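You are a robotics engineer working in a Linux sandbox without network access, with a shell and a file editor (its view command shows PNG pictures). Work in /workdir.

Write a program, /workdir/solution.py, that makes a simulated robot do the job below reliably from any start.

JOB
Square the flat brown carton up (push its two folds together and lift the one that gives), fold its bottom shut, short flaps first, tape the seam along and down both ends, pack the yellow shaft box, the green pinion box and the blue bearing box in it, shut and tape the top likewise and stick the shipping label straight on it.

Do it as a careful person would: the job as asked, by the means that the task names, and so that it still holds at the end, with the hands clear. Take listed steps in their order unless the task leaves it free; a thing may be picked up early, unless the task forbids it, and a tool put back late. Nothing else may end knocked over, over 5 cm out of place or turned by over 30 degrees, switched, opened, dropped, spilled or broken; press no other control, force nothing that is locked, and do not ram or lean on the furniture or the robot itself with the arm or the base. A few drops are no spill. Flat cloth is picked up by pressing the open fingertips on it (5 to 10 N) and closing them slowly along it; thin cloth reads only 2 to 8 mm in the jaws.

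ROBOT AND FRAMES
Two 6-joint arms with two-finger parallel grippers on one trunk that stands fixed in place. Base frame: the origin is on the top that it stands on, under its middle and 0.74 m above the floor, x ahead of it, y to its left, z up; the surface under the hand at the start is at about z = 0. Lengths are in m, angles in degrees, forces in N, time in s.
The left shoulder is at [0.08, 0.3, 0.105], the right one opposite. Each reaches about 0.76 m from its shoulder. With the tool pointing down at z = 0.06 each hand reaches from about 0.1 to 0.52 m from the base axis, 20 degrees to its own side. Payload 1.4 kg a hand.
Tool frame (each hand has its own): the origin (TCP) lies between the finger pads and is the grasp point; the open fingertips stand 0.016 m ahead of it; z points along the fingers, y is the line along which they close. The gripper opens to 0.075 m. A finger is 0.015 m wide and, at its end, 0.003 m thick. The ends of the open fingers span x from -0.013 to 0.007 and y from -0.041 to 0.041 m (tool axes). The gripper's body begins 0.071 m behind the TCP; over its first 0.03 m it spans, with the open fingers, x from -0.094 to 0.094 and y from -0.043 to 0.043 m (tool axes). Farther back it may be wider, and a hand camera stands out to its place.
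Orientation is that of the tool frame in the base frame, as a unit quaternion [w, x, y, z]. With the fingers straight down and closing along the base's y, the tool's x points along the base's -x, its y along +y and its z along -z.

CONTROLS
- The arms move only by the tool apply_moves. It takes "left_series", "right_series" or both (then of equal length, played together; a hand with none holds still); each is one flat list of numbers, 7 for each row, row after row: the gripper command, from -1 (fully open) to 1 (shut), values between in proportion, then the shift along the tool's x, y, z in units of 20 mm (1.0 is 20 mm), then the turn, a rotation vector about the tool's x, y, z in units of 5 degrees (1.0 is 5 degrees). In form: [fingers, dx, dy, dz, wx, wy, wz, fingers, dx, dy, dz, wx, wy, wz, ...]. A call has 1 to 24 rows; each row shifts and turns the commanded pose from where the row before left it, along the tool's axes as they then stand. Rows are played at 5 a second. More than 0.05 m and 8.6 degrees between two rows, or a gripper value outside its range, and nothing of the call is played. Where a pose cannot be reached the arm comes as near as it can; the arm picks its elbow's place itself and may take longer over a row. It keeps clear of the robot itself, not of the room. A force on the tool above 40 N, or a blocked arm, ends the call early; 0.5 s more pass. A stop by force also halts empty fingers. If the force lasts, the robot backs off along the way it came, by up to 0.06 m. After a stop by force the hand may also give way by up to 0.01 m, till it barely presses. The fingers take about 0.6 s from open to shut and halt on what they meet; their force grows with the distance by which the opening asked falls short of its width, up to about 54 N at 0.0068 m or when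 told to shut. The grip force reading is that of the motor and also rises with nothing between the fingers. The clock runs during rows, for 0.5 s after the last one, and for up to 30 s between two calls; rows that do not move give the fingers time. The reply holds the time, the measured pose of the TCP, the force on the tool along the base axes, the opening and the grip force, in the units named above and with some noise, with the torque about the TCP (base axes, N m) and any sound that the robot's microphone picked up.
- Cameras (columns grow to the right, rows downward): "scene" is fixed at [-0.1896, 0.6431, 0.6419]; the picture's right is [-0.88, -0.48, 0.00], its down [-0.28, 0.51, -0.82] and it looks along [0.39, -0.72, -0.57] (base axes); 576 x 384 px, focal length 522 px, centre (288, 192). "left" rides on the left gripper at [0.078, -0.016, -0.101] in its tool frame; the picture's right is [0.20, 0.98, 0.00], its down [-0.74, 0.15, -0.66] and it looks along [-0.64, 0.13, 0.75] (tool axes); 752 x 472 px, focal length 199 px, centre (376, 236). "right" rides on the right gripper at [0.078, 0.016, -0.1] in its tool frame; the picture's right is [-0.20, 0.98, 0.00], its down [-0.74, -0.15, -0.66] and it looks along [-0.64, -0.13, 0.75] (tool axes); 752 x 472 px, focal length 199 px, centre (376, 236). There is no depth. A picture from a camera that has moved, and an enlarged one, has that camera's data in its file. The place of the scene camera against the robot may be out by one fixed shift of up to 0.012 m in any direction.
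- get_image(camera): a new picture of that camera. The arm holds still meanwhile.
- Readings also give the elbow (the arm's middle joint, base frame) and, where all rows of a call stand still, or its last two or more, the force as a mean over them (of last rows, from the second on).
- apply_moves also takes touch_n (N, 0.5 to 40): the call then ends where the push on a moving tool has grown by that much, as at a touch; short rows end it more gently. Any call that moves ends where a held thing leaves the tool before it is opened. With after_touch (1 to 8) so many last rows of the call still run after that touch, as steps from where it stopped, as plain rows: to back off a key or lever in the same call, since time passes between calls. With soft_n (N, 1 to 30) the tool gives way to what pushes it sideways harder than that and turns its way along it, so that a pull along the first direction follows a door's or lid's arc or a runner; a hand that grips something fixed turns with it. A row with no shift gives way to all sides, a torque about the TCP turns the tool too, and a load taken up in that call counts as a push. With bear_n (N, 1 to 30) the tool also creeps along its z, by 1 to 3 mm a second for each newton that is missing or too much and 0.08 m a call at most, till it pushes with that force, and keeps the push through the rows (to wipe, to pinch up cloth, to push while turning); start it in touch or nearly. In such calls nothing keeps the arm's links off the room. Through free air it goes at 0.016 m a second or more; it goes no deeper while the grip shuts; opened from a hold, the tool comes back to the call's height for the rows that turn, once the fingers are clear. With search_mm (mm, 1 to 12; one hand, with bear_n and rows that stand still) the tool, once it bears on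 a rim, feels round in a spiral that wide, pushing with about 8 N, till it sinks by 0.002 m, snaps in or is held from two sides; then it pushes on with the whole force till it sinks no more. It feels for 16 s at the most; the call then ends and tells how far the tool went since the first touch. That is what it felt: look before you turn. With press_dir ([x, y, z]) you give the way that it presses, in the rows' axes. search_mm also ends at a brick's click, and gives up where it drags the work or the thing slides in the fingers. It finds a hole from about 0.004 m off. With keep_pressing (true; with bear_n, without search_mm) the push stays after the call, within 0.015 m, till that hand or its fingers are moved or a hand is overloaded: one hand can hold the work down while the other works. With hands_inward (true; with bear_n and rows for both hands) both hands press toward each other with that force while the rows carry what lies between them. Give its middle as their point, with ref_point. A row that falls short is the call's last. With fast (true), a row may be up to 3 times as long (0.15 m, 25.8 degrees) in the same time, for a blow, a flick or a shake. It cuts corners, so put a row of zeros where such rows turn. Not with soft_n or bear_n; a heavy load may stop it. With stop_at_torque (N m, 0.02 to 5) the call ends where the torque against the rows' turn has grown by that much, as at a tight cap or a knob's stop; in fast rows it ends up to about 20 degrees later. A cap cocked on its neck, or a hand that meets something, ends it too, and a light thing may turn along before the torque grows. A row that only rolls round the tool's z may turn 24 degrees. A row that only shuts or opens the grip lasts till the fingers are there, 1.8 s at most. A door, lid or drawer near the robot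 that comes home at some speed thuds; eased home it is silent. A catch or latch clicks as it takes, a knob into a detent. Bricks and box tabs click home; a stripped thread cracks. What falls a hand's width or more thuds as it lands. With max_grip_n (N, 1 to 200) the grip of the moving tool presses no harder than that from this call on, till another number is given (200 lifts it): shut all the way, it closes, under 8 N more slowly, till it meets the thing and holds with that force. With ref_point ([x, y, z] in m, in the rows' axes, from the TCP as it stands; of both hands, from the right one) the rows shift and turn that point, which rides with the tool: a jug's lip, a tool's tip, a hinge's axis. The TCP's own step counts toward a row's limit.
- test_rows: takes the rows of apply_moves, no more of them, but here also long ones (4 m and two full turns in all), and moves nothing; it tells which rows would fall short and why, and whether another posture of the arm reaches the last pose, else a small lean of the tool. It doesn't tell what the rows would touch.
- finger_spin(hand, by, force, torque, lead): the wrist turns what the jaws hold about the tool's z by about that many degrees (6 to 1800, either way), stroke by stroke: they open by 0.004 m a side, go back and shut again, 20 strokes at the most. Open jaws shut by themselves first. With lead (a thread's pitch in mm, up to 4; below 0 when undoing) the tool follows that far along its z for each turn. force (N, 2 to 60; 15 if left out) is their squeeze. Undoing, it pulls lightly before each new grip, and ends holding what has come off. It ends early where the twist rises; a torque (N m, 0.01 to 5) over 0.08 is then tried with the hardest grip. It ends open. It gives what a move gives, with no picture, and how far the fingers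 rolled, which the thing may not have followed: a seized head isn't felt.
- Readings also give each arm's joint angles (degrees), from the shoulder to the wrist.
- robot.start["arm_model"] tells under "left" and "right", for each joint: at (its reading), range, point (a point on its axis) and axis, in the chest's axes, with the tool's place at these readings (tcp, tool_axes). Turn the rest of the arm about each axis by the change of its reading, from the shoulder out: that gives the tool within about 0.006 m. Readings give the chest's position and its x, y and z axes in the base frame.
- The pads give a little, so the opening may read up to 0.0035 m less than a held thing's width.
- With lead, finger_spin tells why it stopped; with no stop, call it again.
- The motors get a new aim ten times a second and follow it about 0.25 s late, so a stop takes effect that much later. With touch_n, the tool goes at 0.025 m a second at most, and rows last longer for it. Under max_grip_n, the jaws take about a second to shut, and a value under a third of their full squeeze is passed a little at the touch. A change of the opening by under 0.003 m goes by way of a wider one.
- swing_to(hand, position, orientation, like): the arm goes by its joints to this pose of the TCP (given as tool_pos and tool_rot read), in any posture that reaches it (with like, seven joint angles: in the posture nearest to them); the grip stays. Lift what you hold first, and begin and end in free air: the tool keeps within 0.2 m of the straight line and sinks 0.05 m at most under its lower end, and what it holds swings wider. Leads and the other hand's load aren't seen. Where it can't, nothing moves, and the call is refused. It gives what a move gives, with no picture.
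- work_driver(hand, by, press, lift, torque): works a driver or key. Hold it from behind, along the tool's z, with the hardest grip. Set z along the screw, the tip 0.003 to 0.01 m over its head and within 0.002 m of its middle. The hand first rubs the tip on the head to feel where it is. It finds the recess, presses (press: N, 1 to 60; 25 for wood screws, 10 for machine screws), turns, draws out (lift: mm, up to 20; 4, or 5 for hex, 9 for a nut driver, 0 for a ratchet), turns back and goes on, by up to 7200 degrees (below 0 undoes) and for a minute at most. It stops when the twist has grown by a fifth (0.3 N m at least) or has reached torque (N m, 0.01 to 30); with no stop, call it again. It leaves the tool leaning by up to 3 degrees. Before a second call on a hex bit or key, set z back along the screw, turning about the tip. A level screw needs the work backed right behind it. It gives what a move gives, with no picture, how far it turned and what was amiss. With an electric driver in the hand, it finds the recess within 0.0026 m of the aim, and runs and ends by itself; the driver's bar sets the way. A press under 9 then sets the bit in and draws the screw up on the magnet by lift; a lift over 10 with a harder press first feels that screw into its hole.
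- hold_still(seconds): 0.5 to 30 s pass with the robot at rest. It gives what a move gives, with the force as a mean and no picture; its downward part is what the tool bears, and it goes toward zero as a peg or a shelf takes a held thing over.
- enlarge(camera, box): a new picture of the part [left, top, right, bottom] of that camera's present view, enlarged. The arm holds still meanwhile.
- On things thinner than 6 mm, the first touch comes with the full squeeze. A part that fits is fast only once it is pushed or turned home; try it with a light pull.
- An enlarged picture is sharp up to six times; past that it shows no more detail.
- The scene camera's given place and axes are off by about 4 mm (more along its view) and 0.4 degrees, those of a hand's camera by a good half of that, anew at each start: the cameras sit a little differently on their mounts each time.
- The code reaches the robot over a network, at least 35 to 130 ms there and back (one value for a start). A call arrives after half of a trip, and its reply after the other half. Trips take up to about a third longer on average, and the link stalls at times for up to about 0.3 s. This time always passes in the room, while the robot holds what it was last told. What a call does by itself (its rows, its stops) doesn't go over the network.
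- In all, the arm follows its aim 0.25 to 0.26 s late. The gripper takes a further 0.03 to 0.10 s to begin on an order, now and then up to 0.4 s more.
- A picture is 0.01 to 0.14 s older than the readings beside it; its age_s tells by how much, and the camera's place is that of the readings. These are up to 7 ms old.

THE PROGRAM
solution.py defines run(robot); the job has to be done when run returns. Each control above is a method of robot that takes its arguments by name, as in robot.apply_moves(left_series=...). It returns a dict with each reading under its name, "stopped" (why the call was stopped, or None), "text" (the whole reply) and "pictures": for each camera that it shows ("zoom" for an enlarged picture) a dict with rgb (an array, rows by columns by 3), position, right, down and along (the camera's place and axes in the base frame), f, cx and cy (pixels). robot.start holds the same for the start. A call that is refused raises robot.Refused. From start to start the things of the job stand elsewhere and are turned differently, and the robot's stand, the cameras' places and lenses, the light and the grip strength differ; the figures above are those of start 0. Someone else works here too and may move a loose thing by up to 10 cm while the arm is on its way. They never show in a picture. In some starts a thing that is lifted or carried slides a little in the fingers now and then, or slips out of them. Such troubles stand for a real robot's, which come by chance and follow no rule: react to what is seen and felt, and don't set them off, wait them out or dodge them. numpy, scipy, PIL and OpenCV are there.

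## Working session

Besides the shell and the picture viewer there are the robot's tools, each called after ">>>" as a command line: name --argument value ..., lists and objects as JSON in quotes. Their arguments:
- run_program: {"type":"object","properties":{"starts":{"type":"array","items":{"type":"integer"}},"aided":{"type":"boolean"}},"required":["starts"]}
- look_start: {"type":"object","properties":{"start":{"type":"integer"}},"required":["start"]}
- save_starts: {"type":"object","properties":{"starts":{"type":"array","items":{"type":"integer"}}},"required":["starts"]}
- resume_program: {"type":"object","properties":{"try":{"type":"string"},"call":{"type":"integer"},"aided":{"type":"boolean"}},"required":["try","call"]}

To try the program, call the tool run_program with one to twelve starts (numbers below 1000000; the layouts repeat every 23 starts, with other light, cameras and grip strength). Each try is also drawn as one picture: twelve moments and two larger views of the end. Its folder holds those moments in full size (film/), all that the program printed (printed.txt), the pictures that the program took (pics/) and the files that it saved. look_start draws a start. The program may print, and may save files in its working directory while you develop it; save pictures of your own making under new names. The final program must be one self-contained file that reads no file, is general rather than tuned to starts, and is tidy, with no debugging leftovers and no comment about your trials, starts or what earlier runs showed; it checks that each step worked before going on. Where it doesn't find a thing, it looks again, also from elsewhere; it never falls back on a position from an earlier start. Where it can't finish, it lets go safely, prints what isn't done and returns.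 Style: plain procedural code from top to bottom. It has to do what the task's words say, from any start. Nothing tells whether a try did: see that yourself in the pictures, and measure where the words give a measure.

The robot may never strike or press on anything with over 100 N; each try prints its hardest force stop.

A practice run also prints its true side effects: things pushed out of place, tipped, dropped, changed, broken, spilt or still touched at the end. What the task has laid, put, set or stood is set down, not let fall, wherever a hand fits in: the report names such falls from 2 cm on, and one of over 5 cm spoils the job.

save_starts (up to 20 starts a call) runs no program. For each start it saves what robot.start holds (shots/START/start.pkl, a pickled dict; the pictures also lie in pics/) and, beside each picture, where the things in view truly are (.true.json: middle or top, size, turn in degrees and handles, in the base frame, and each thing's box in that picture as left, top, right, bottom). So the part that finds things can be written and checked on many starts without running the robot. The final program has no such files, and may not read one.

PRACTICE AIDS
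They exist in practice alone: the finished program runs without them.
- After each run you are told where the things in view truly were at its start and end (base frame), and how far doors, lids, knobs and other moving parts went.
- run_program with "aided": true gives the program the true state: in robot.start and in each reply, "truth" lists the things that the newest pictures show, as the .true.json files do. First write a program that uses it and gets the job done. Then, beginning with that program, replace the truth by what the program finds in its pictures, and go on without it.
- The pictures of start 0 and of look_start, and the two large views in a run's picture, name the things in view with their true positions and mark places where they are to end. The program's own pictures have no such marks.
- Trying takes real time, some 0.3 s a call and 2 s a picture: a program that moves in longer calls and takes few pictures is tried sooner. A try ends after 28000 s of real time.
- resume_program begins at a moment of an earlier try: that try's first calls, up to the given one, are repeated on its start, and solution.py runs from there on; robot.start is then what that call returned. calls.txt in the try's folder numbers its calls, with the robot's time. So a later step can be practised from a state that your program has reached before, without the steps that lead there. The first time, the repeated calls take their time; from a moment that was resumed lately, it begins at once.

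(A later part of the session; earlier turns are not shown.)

```bash
cd /workdir && cat src/kin.py src/shapes.py src/motion.py
```

```text
import re

import cv2
import numpy as np
from scipy.optimize import least_squares
from scipy.sparse.csgraph import dijkstra
from scipy.spatial.transform import Rotation

X, Y, Z = np.eye(3)
SIDE = {"left": 1.0, "right": -1.0}
OTHER = {"left": "right", "right": "left"}


class Trouble(Exception):
    """A step did not work."""


# ---------------------------------------------------------------- poses

def unit(v):
    v = np.asarray(v, float)
    return v / np.maximum(np.linalg.norm(v, axis=-1, keepdims=True), 1e-12)


def rot(axis, degrees):
    """Rotation matrix, or one for each of several angles."""
    x, y, z = unit(axis)
    skew = np.array([[0, -z, y], [z, 0, -x], [-y, x, 0]])
    angle = np.radians(np.asarray(degrees, float))[..., None, None]
    return np.eye(3) + np.sin(angle) * skew + (1 - np.cos(angle)) * (skew @ skew)


def rotvec(R):
    return Rotation.from_matrix(R).as_rotvec()


def turned_by(vector):
    return cv2.Rodrigues(np.asarray(vector, float))[0]


def pose(p=(0, 0, 0), R=np.eye(3)):
    p = np.asarray(p, float)
    T = np.zeros(np.broadcast_shapes(p.shape[:-1], R.shape[:-2]) + (4, 4))
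    T[..., :3, :3], T[..., :3, 3], T[..., 3, 3] = R, p, 1
    return T


def inv(T):
    return pose(-T[:3, :3].T @ T[:3, 3], T[:3, :3].T)


def at(T, points):
    return np.asarray(points, float) @ T[:3, :3].T + T[:3, 3]


def shifted(T, d):
    return pose(T[..., :3, 3] + d, T[..., :3, :3])


def about(point, axis, degrees):
    R = rot(axis, degrees)
    return pose(point - R @ point, R)


def frame(z, y):
    """Axes with z as given and y as nearly as possible as given."""
    z = unit(z)
    x = unit(np.cross(y, z))
    return np.stack([x, np.cross(z, x), z], -1)


def blend(A, B, s):
    return pose(A[:3, 3] + s * (B[:3, 3] - A[:3, 3]), A[:3, :3] @ turned_by(s * rotvec(A[:3, :3].T @ B[:3, :3])))


def gap(A, B):
    """Distance (m) and angle (degrees) between two poses."""
    c = (np.trace(A[:3, :3].T @ B[:3, :3]) - 1) / 2
    return np.linalg.norm(A[:3, 3] - B[:3, 3]), np.degrees(np.arccos(np.clip(c, -1, 1)))


def sin(degrees):
    return np.sin(np.radians(degrees))


def cos(degrees):
    return np.cos(np.radians(degrees))


def heading(degrees):
    return np.stack([cos(degrees), sin(degrees), np.zeros_like(degrees, float)], -1)


def bearing(v):
    return np.degrees(np.arctan2(v[1], v[0]))


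def wrap(degrees, period=360.0):
    return (degrees + period / 2) % period - period / 2


def flat_pose(x, y, yaw, z=0.0):
    return pose((x, y, z), rot(Z, yaw))


def pointing(toward, tilt, roll):
    """Tool axes: fingers down, then tilted toward a heading, then rolled."""
    return rot(Z, toward) @ rot(Y, 180 - np.asarray(tilt)) @ rot(Z, -np.asarray(roll))


def grid(*values):
    return [v.ravel() for v in np.meshgrid(*values, indexing="ij")]


# ---------------------------------------------------------------- arm kinematics

UPPER_ARM, FOREARM, WRIST = 0.264, np.array([0.245, 0.06]), 0.074
TCP_FROM_WRIST = np.array([0.044, 0.0, 0.1663])
JOINT_ERROR = {hand: np.zeros(6) for hand in SIDE}      # true angles less those that the motors read
BASE_ERROR = {hand: np.zeros(3) for hand in SIDE}


def arm_base(hand):
    return np.array([0.06, 0.3 * SIDE[hand], 0.105]) + BASE_ERROR[hand]


def joint_limits(hand):
    yaw = (-173, 148) if hand == "left" else (-148, 173)
    low, high = np.array([yaw, (-88, 118), (2, 175), (-88, 88), (-88, 88), (-118, 118)], float).T
    return low + np.maximum(JOINT_ERROR[hand], 0), high + np.minimum(JOINT_ERROR[hand], 0)


def forward(hand, q):
    """Tool pose, and the shoulder, elbow and two wrist points, at joint angles q."""
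    q = np.moveaxis(np.asarray(q, float), -1, 0)
    R = rot(Z, q[0])
    shoulder = arm_base(hand) + 0.02 * R[..., 0]
    elbow = shoulder + UPPER_ARM * (R @ rot(Y, q[1]))[..., 2]
    wrist = elbow + R @ rot(Y, q[1] + q[2]) @ [-FOREARM[1], 0, FOREARM[0]]
    R = R @ rot(Y, q[1] + q[2] + q[3])
    centre = wrist + WRIST * R[..., 2]
    R = R @ rot(X, -q[4]) @ rot(Z, -q[5])
    return pose(centre + R @ TCP_FROM_WRIST, R), (shoulder, elbow, wrist, centre)


def inverse(hand, T):
    """Joint angles for a tool pose, and the degrees left to the nearest limit (below 0: out of reach)."""
    T = np.asarray(T)
    x, y, z = (T[..., :3, k] for k in range(3))
    w = T[..., :3, 3] - T[..., :3, :3] @ TCP_FROM_WRIST - arm_base(hand)
    yaw, out = np.degrees(np.arctan2(w[..., 1], w[..., 0])), np.hypot(w[..., 0], w[..., 1])
    pitch = (np.degrees(np.arctan2(np.sum(z * heading(yaw), -1), z[..., 2])) + 45) % 360 - 45
    swing = np.degrees(np.arcsin(np.clip(np.sum(z * heading(yaw + 90), -1), -1, 1)))
    unrolled = cos(pitch)[..., None] * heading(yaw) - sin(pitch)[..., None] * Z
    roll = np.degrees(np.arctan2(np.sum(unrolled * y, -1), np.sum(unrolled * x, -1)))
    r, h = out - 0.02 - WRIST * sin(pitch), w[..., 2] - WRIST * cos(pitch)
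    fore = np.hypot(*FOREARM)
    stretch = (r ** 2 + h ** 2 - UPPER_ARM ** 2 - fore ** 2) / (2 * UPPER_ARM * fore)
    bend = np.degrees(np.arccos(np.clip(stretch, -1, 1)))
    lift = np.degrees(np.arctan2(r, h) - np.arctan2(fore * sin(bend), UPPER_ARM + fore * cos(bend)))
    elbow = bend + np.degrees(np.arctan2(FOREARM[1], FOREARM[0]))
    q = np.stack([yaw, lift, elbow, pitch - lift - elbow, swing, roll], -1)
    low, high = joint_limits(hand)
    return q, np.minimum.reduce([np.min(q - low, -1), np.min(high - q, -1), (0.99 - stretch) * 100, (out - 0.05) * 300])


def sag(q):
    """The degrees by which the elbow and the wrist give under the arm's own weight, unseen by the motors."""
    pitch = np.sum(q[1:4])
    return 0.4 * np.array([0, 0, sin(q[1] + q[2] - 14), sin(pitch) * (0.5 + 0.7 * cos(q[4])), cos(pitch) * sin(q[4]), 0])


def as_true(hand, T):
    """Where the tool truly is when the motors read T."""
    q = inverse(hand, shifted(T, BASE_ERROR[hand]))[0] + JOINT_ERROR[hand]
    return forward(hand, q + sag(q + sag(q)))[0]


def as_read(hand, T):
    q = inverse(hand, T)[0]
    return shifted(forward(hand, q - sag(q) - JOINT_ERROR[hand])[0], -BASE_ERROR[hand])


# ---------------------------------------------------------------- shapes: balls for the robot, blocks for the rest

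TIP = np.array([-0.003, 0.0, 0.016])
MAST = np.array([(-0.26 * z, 0, z, 0.055 if z < 0.1 else 0.03) for z in np.arange(0.02, 0.7, 0.04)])


def string_of(a, b, radius, count):
    points = np.linspace(a, b, count, axis=-2)
    return np.concatenate([points, np.full_like(points[..., :1], radius)], -1)


def finger_balls(width):
    """Balls (x, y, z, radius) that fill the fingers, in the tool's frame."""
    balls = []
    for z, back in ((0.013, -0.010), (0.003, -0.016), (-0.009, -0.024), (-0.022, -0.032), (-0.037, -0.045), (-0.056, -0.084)):
        radius = 0.0015 + 0.15 * (0.016 - z)
        front = 0.005 - radius
        for y in (width / 2 + radius, -width / 2 - radius):
            balls.append(string_of((front, y, z), (back, y, z), radius, 2 + int((front - back) / 0.022)))
    return np.vstack(balls)


def palm_balls(hand):
    """Balls that fill the gripper's body and its camera, in the tool's frame."""
    camera = np.array([0.086, -0.017 * SIDE[hand], -0.11])
    parts = [string_of((-0.044, 0, -0.11), (-0.044, 0, -0.175), 0.032, 3),
             string_of((0, 0, -0.122), camera, 0.008, 6)[:-1], [(*camera, 0.014)]]
    return np.vstack(parts + [string_of((x, -0.032, -0.08), (x, 0.032, -0.08), 0.016, 3) for x in (-0.076, -0.044, -0.012)])


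def arm_balls(hand, q, gripper):
    """The given balls of the gripper followed by the arm's, in the base frame."""
    T, (shoulder, elbow, wrist, centre) = forward(hand, q)
    across = heading(np.asarray(q, float)[..., 0] + 90)
    outward = np.cross(centre - wrist, across) / WRIST
    up = np.cross(unit(wrist - elbow), across)
    points = gripper[:, :3] @ np.swapaxes(T[..., :3, :3], -1, -2) + T[..., None, :3, 3]
    return np.concatenate([np.concatenate([points, np.broadcast_to(gripper[:, 3:], points[..., :1].shape)], -1),
                           string_of(centre + 0.035 * outward, centre + 0.066 * outward, 0.034, 2),
                           string_of(wrist, (wrist + centre) / 2 + 0.015 * outward, 0.043, 2),
                           string_of(elbow + 0.045 * up + 0.22 * (wrist - elbow), wrist, 0.036, 6),
                           string_of(elbow, elbow, 0.05, 1), string_of(elbow, shoulder, 0.038, 7)], -2)


def foot_balls(hand):
    return string_of(arm_base(hand), arm_base(hand) - 0.07 * Z, 0.045, 2)


def block(T, size):
    return T, np.asarray(size, float) / 2


def off_blocks(balls, blocks):
    """The least distance between a set of balls (or each of many sets) and some blocks."""
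    least = np.full(balls.shape[:-2], 1.0)
    for T, half in blocks:
        beyond = np.abs((balls[..., :3] - T[:3, 3]) @ T[:3, :3]) - half
        x, y, z = beyond[..., 0], beyond[..., 1], beyond[..., 2]
        outside = np.sqrt(np.maximum(x, 0) ** 2 + np.maximum(y, 0) ** 2 + np.maximum(z, 0) ** 2)
        least = np.minimum(least, np.min(outside + np.minimum(np.maximum(np.maximum(x, y), z), 0) - balls[..., 3], -1))
    return least


def off_balls(balls, others):
    squares = (np.sum(balls[..., :3] ** 2, -1)[..., :, None] + np.sum(others[..., :3] ** 2, -1)[..., None, :]
               - 2 * balls[..., :3] @ np.swapaxes(others[..., :3], -1, -2))
    return np.min(np.sqrt(np.maximum(squares, 0)) - balls[..., :, None, 3] - others[..., None, :, 3], (-1, -2))


def off_table(balls):
    return np.min(balls[..., 2] - balls[..., 3], -1)


# ---------------------------------------------------------------- the carton
# Its frame lies in its middle: x along the long walls, z from the bottom to the top. Walls and flaps are
# numbered round z, beginning with the short wall at +x. A flap is open at 0 degrees and shut at 90.

LENGTH, WIDTH, HEIGHT, CARD, FLAP = 0.24, 0.17, 0.102, 0.004, 0.086


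def carton_walls(corner):
    """For each wall its frame (x outward, z toward the top), length and height, at a corner angle (90 is square)."""
    slant = heading(-corner) * WIDTH / 2
    walls = []
    for k, (middle, outward) in enumerate(((X * LENGTH / 2, 90 - corner), (-slant, 90), (-X * LENGTH / 2, 270 - corner), (slant, 270))):
        T = pose(middle + heading(outward) * CARD / 2, rot(Z, outward))
        walls.append((T, LENGTH, HEIGHT) if k % 2 else (T, WIDTH, HEIGHT - 2 * CARD))
    return walls


def carton_blocks(K, corner=90.0, bottom=(0, 0, 0, 0), top=(0, 0, 0, 0)):
    """The four walls, the four bottom flaps and the four top flaps."""
    walls = carton_walls(corner)
    blocks = [block(K @ T, (CARD, length, height)) for T, length, height in walls]
    for end, angles in ((-1, bottom), (1, top)):
        for (T, length, height), angle in zip(walls, angles):
            hinge = K @ T @ pose(end * height / 2 * Z, rot(Y, -end * angle))
            blocks.append(block(hinge @ pose(end * FLAP / 2 * Z), (CARD, length - 0.006, FLAP)))
    return blocks


# ---------------------------------------------------------------- the tape gun
# Its frame lies in the roller's middle: x along the handle toward the roller, z up as it lies on the table.

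ROLLER, ROLL, HUB, GUN_LEVEL = 0.012, 0.053, 0.036, 0.029
ROLL_MIDDLE, HANDLE_ROOT, HANDLE_END = np.array([[-0.1025, 0.0595, 0], [-0.1615, 0.0335, 0], [-0.295, 0.0335, 0]])
GUN_HOLD = pose((-0.1795, 0.0335, -0.007), frame(-Z, -Y))
GUN_BALLS = np.vstack([string_of(-0.017 * Z, 0.017 * Z, ROLLER, 3), string_of(HANDLE_ROOT, HANDLE_END + 0.015 * X, 0.018, 5),
                       string_of((-0.03, 0.018, 0), (-0.05, 0.035, 0), 0.024, 2),
                       [(*(ROLL_MIDDLE + 0.028 * heading(a)), 0.03) for a in range(0, 360, 60)]])


def carried(T, balls):
    return np.column_stack([at(T, balls[:, :3]), balls[:, 3]])


# ---------------------------------------------------------------- moving

STATE = {}
AIM, TOLD, GRIP = {}, {}, {}        # for each hand: the pose wanted, the pose told to the motors, the opening
LOAD, WEIGHT = {}, {}               # for each hand: balls that fill what it holds, and its weight
HOME, EYE = {}, {}                  # for each hand: its pose as read at the start, and its camera's pose on it
WORLD = {}                          # for each thing: the blocks to keep clear of
STIFFNESS = np.array([80.0, 80.0, 80.0, 10.0, 10.0, 10.0])     # of the joints, N m per radian


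class Slipped(Trouble):
    """A held thing left the fingers."""


def note(reply):
    STATE["reply"], STATE["still"] = reply, False
    return reply


def pause(seconds):
    note(STATE["robot"].hold_still(seconds=seconds))
    STATE["still"] = True


def reading(hand, reply):
    w, x, y, z = reply[hand + "_tool_rot"]
    return pose(reply[hand + "_tool_pos"], Rotation.from_quat([x, y, z, w]).as_matrix())


def tool(hand):
    return as_true(hand, reading(hand, STATE["reply"]))


def opening(hand):
    return STATE["reply"][hand + "_width"]


def force(hand):
    reply = STATE["reply"]
    return np.array(reply.get(hand + "_mean force", reply[hand + "_ft_force"]))


def lag(hand, point=TIP):
    """How far a point of the tool is from where it was told to be."""
    return at(tool(hand), point) - at(AIM[hand], point)


def carrying(hand, balls=np.zeros((0, 4)), weight=0.0):
    LOAD[hand], WEIGHT[hand] = balls, weight


def connect(robot):
    STATE["robot"] = robot
    note(robot.start)
    for hand in SIDE:
        carrying(hand)
        set_aim(hand, tool(hand))
        GRIP[hand], HOME[hand] = 0.075, reading(hand, robot.start)
        if hand not in robot.start["pictures"]: continue  # DBG
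        EYE[hand] = inv(HOME[hand]) @ given_pose(robot.start["pictures"][hand])


def placing(point, R, local=TIP):
    """The tool pose with axes R that brings a point of the tool to a place."""
    return pose(point - R @ np.asarray(local, float), R)


def reachable(hand, T):
    """The pose itself, or the one that the joints' limits allow in its stead."""
    q, margin = inverse(hand, T)
    if margin >= 0.5:
        return T
    print("clipped", hand, T[:3, 3].round(3), q.round(0), round(margin, 1))  # DBG
    if margin < -15:
        raise Trouble(f"the {hand} arm does not reach")
    low, high = joint_limits(hand)
    low[2] = 24
    return forward(hand, np.clip(q, low + 0.6, high - 0.6))[0]


def pressing(hand, T, *loads):
    """The command that makes the soft arm stand at T while it exerts forces, each given with its point."""
    q = inverse(hand, T)[0]
    _, (shoulder, elbow, wrist, centre) = forward(hand, q)
    across = heading(q[0] + 90)
    axes = np.array([Z, across, across, across, unit(np.cross(centre - wrist, across)), -T[:3, 2]])
    points = np.array([arm_base(hand), shoulder, elbow, wrist, centre, centre])
    torque = sum(np.cross(axes, point - points) @ push for point, push in loads)
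    low, high = joint_limits(hand)
    return forward(hand, np.clip(q + np.degrees(torque / STIFFNESS), low + 1, high - 1))[0]


def with_load(hand, T, sign=1):
    """The command that makes up for the weight of what the hand holds (or, with -1, the outcome of a command)."""
    return pressing(hand, T, (at(T, LOAD[hand][:, :3].mean(0)), sign * WEIGHT[hand] * Z)) if WEIGHT[hand] else T


def command(hand, T):
    return as_read(hand, with_load(hand, T))


def set_aim(hand, T):
    AIM[hand], TOLD[hand] = T, command(hand, T)


def aim_after_stop(hand, path, why):
    """Where the hand is now told to be, after a call was ended early."""
    row, here = re.search(r"row (\d+)", why), tool(hand)
    k = min(int(row.group(1)) if row else len(path), len(path) - 1)
    along = [blend(path[i - 1], path[i], s) for i in range(max(1, k - 2), k + 1) for s in np.linspace(0, 1, 21)]
    nearest = min(along, key=lambda T: np.hypot(*(np.array(gap(T, here)) * (1, 0.001))))
    if "row's line" in why:
        return nearest
    # Told to stay where it was, a loaded hand has sunk since then, unless it rests on something.
    sunk = [blend(here, with_load(hand, here), s) for s in np.linspace(0, 1, 11)]
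    return with_load(hand, min(sunk, key=lambda T: min(gap(T, U)[0] for U in along[::4])), -1)


def play(tracks, **options):
    """Play equally long lists of poses, one pose a row. Returns why it stopped early, or None."""
    count = len(next(iter(tracks.values())))
    size = int(np.ceil(count / np.ceil(count / 24)))
    for first in range(0, count, size):
        series, paths = {}, {}
        for hand, poses in tracks.items():
            paths[hand] = [AIM[hand]] + [reachable(hand, T) for T in poses[first:first + size]]
            rows = []
            for T in paths[hand][1:]:
                T = command(hand, T)
                stride = np.max(np.array(gap(TOLD[hand], T)) / (0.049, 8.5)) / (3 if options.get("fast") else 1)
                T = blend(TOLD[hand], T, 1 / stride) if stride > 1 else T
                step, TOLD[hand] = inv(TOLD[hand]) @ T, T
                rows += [1 - GRIP[hand] / 0.0375, *(step[:3, 3] / 0.02), *(np.degrees(rotvec(step[:3, :3])) / 5)]
            series[hand + "_series"], AIM[hand] = [float(v) for v in rows], paths[hand][-1]
        reply = note(STATE["robot"].apply_moves(**series, **options))
        why = reply["stopped"]
        for hand in SIDE:
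            if hand in paths and "out of reach" in reply["text"]:
                set_aim(hand, tool(hand))
            elif why and (hand in paths or "now the measured one" in why):
                set_aim(hand, aim_after_stop(hand, paths.get(hand, [AIM[hand]] * 2), why))
        why = why or ("out of reach" if "out of reach" in reply["text"] else None)
        if why:
            if "as was asked" not in why: print("   stop:", why)  # DBG
            if "left the tool" in why:
                raise Slipped("it slipped out of the fingers")
            return why
    return None


def move(goals, speed=0.15, turn=35.0, **options):
    """Take one or both hands along straight lines through their poses, in step with each other."""
    goals = {hand: np.reshape(poses, (-1, 4, 4)) for hand, poses in goals.items()}
    tracks = {hand: [AIM[hand]] for hand in goals}
    for k in range(len(next(iter(goals.values())))):
        gaps = np.array([gap(tracks[hand][-1], goals[hand][k]) for hand in goals])
        rows = max(1, int(np.ceil(5 * np.max(gaps / (speed, turn)) - 0.01)))
        for hand in goals:
            begin = tracks[hand][-1]
            tracks[hand] += [blend(begin, goals[hand][k], (i + 1) / rows) for i in range(rows)]
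    return play({hand: poses[1:] for hand, poses in tracks.items()}, **options)


def go(hand, goals, speed=0.15, turn=35.0, **options):
    return move({hand: goals}, speed, turn, **options)


def nudge(hand, shift, speed=0.15, **options):
    return go(hand, shifted(AIM[hand], shift), speed, **options)


def feel(hand, T, way, before=0.012, beyond=0.018):
    """Bring the hand along a way on to what it should just touch at T; returns the shift at which it did."""
    go(hand, shifted(T, -before * way))
    depths = [-1.0]
    for _ in range(6):
        stopped = go(hand, shifted(T, beyond * way), 0.025, touch_n=5)
        depths.append((at(tool(hand), TIP) - at(T, TIP)) @ way)
        if not stopped or depths[-1] - depths[-2] < 0.002:
            break
    print("   touch", np.round(depths[1:], 4), bool(stopped))  # DBG
    return depths[-1] * way


def jaws(hand, width, **options):
    GRIP[hand] = width
    play({hand: [AIM[hand]]}, **options)
    return opening(hand)


# ---------------------------------------------------------------- finding a way through free air

JOINT_WEIGHT = np.array([1.0, 1.0, 1.0, 0.8, 0.8, 0.6])


def gripper_balls(hand):
    return np.vstack([finger_balls(max(GRIP[hand], opening(hand))), palm_balls(hand), LOAD[hand]])


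def body_now(hand):
    return arm_balls(hand, inverse(hand, tool(hand))[0], gripper_balls(hand))


def things(*but):
    return [b for name, blocks in WORLD.items() if name not in but for b in blocks]


def off_itself(hand, balls):
    """The gripper's distance from its own upper arm and foot, and the whole arm's from the mast."""
    return np.minimum.reduce([off_balls(balls[..., :-18, :], balls[..., -7:, :]), off_balls(balls[..., :-14, :], foot_balls(hand)),
                              off_balls(balls, MAST)]) - 0.01


def joint_line(a, b, step):
    return np.linspace(a, b, 2 + int(np.linalg.norm((b - a) * JOINT_WEIGHT) / step))


def plan(hand, target, wanted=0.025):
    """Joint angles that lead to a target and keep clear of everything, as far as the two ends themselves do."""
    gripper, blocks, other = gripper_balls(hand), things(), body_now(OTHER[hand])
    ends = np.array([inverse(hand, AIM[hand])[0], target])

    def room(q):
        balls = arm_balls(hand, q, gripper)
        return np.stack([off_blocks(balls[:, :-3], blocks), off_table(balls), off_balls(balls, other), off_itself(hand, balls)], -1)

    def free(q):
        away = np.linalg.norm((q[:, None] - ends) * JOINT_WEIGHT, axis=-1)
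        needed = np.minimum(wanted, np.min(at_ends - 0.004 + 0.0007 * away[..., None], 1))
        back, margin = inverse(hand, forward(hand, q)[0])
        return np.all(room(q) >= needed, -1) & (np.abs(back - q).max(-1) < 1) & (margin > np.minimum(1, away.min(1) - 3))

    at_ends = room(ends)
    random, (low, high) = np.random.default_rng(0), joint_limits(hand)
    for count, spread in ((0, 0), (100, 15), (200, 30), (400, 55)):
        samples = ends[0] + random.random((count, 1)) * (ends[1] - ends[0]) + random.normal(0, spread, (count, 6))
        lifted = [inverse(hand, shifted(T, d))[0] for T in forward(hand, ends)[0] for d in (0.05 * Z, 0.12 * Z, -0.05 * T[:3, 2])]
        samples = np.clip(np.vstack([samples, lifted]), low + 3, high - 3)
        nodes = np.vstack([ends, samples[free(samples)]])
        cost = np.linalg.norm((nodes[:, None] - nodes) * JOINT_WEIGHT, axis=-1) + 8
        tried = set()
        for _ in range(30 + 2 * count):
            before = dijkstra(cost, indices=1, return_predecessors=True)[1]
            if before[0] < 0:
                break
            path = [0]
            while path[-1] != 1:
                path.append(before[path[-1]])
            for a, b in zip(path, path[1:]):
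                if (a, b) not in tried and not free(joint_line(nodes[a], nodes[b], 3.0)).all():
                    cost[a, b] = cost[b, a] = 0
                    break
                tried.add((a, b))
            else:
                return nodes[path]
    if wanted > 0.01:
        return plan(hand, target, 0.008)
    raise Trouble(f"the {hand} arm finds no free way")


def settle(hand):
    """In free air a light hand is where it was told to be; if it seems not to be, the reckoning has strayed."""
    distance, angle = gap(tool(hand), AIM[hand])
    if distance < 0.011 and angle < 2.4:
        return False
    print(f"   settle {hand} {distance:.3f} {angle:.1f}")  # DBG
    set_aim(hand, tool(hand))
    return True


def travel(hand, goal):
    """Move a hand through free air to a pose or to joint angles; gently if it holds something."""
    target = inverse(hand, reachable(hand, goal))[0] if np.shape(goal) == (4, 4) else np.asarray(goal, float)
    loaded = len(LOAD[hand]) > 0
    stride = (0.026, 5.5) if WEIGHT[hand] else (0.04, 7.6) if loaded else (0.06, 13.0)
    settle(hand)
    for _ in range(3):
        corners = plan(hand, target)
        poses = []
        for a, b in zip(corners, corners[1:]):
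            fine = forward(hand, np.linspace(a, b, 11))[0]
            steps = np.array([gap(A, B) for A, B in zip(fine, fine[1:])]) / stride
            rows = int(np.ceil(max(10 * steps.max(), np.abs(b - a).max() / 14, 0.1)))
            poses += list(forward(hand, np.linspace(a, b, rows + 1)[1:])[0])
        if not play({hand: poses}, fast=not loaded):
            if settle(hand):
                go(hand, poses[-1])
            return
    raise Trouble(f"the {hand} arm met something on its way")


def raised(hand, T, height):
    """A pose so much higher, with the fingers leaning outward as far as the reach asks for."""
    across = heading(bearing(T[:3, 3] - arm_base(hand)) - 90)
    lean, yaw = grid(np.arange(0, 61, 2), np.arange(-40, 41, 5))
    options = pose(T[:3, 3] + height * Z, rot(across, lean) @ rot(Z, yaw) @ T[:3, :3])
    return options[np.argmax(np.minimum(inverse(hand, options)[1], 7) - (lean + 3 * np.abs(yaw)) / 100)]


def mirrored(hand, q):
    """A posture of the left arm, or its like for the right one."""
    return np.multiply(q, (SIDE[hand], 1, 1, 1, SIDE[hand], SIDE[hand]))


def rest_pose(hand):
    """High beside the work place, with the camera looking at it."""
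    return mirrored(hand, (20, -25, 75, 80, -50, -100))


# ---------------------------------------------------------------- choosing how to hold the hand

def touching(point, R, push, width):
    """The tool poses with axes R at which the fingers, coming along push, just touch at a point."""
    balls = finger_balls(width)[:8]
    way = np.einsum("...ji,...j->...i", R, np.broadcast_to(push, R.shape[:-1]))
    ahead = np.max(way @ balls[:, :3].T + balls[:, 3], -1) - way @ TIP
    return placing(point - ahead[..., None] * push, R)


def awkwardness(hand, options, width, blocks, others=None, load=np.zeros((0, 4))):
    """For each option (a row of poses, each with its blocks) how near it comes to joint limits and to things."""
    gripper = np.vstack([finger_balls(width), palm_balls(hand)])
    gripper[:, 3] -= np.maximum(0, 0.028 - 0.25 * (TIP[2] - gripper[:, 2]))
    q, margin = inverse(hand, options)
    margin = np.minimum(margin, 82 - np.abs(q[..., 4]))
    margin = np.where(np.abs(np.diff(q, axis=1)).max((1, 2), initial=0) > 75, -90, margin.min(1))
    cost = 100 - margin
    best = np.argsort(-margin)[:600]
    best = best[margin[best] > 0]
    room = np.ones(len(best))
    for k in range(options.shape[1] if len(best) else 0):
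        balls = arm_balls(hand, q[best, k], np.vstack([gripper, load]))
        itself = off_itself(hand, balls)
        room = np.minimum.reduce([room, off_blocks(balls[:, :-3], blocks[k]), off_table(balls), np.where(itself < 0.005, -1, itself)])
        if others is not None:
            room = np.minimum(room, off_balls(balls, others[k]))
    cost[best] = np.exp(-margin[best] / 9) + np.exp(-np.maximum(room, -0.03) / 0.009)
    STATE["why"] = margin, dict(zip(best, room))  # DBG
    return cost


def best_option(hand, options, width, blocks, others=None, extra=0.0):
    cost = awkwardness(hand, options, width, blocks, others) + extra
    k = np.argmin(cost)
    print(f"   option {hand} {k} cost {cost[k]:.2f} margin {STATE['why'][0][k]:.0f} room {STATE['why'][1].get(k, 0):.3f}")  # DBG
    if cost[k] > 6:
        raise Trouble(f"the {hand} hand has no room")
    return options[k]


def best_track(hand, options, width, blocks, extra=0.0, others=None):
    """For each waypoint which of its optional poses to take, so that the joints move little in between."""
    cost = extra + np.array([awkwardness(hand, poses[:, None], width, [b], others) for poses, b in zip(options, blocks)])
    q = inverse(hand, options)[0]
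    total, before = cost[0], []
    for k in range(1, len(options)):
        steps = total[:, None] + np.sum(((q[k - 1, :, None, 3:] - q[k, None, :, 3:]) / 70) ** 2, -1)
        before.append(np.argmin(steps, 0))
        total = np.min(steps, 0) + cost[k]
    picks = [np.argmin(total)]
    for links in reversed(before):
        picks.insert(0, links[picks[0]])
    print(f"   track {hand}", np.array(picks), cost[range(len(picks)), picks].round(1))  # DBG
    if cost[range(len(picks)), picks].max() > 6:
        raise Trouble(f"the {hand} hand has no room")
    return picks


def best_pair(options, width, blocks, extra=None):
    """One option for each hand, so that the two also keep clear of each other."""
    costs, picks, bodies = {}, {}, {}
    for hand in SIDE:
        cost = awkwardness(hand, options[hand], width, blocks) + (extra[hand] if extra else 0)
        order = np.argsort(cost)[:400]
        picks[hand] = np.concatenate([order[:12], order[12:60:4], order[60::16]])
        costs[hand] = cost[picks[hand]]
        gripper = np.vstack([finger_balls(width)[::2], palm_balls(hand)])
        bodies[hand] = arm_balls(hand, inverse(hand, options[hand][picks[hand]])[0], gripper)[..., :-10, :]
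    room = np.array([off_balls(body, bodies["right"]).min(-1) for body in bodies["left"]])
    total = costs["left"][:, None] + costs["right"] + np.exp(-np.maximum(room - 0.008, -0.03) / 0.009)
    i, j = np.unravel_index(np.argmin(total), total.shape)
    print(f"   pair {picks['left'][i]} {picks['right'][j]} cost {costs['left'][i]:.2f} {costs['right'][j]:.2f} room {room[i, j]:.3f}")  # DBG
    if total[i, j] > 8:
        raise Trouble("the hands have no room")
    return {"left": options["left"][picks["left"][i]], "right": options["right"][picks["right"][j]]}
```

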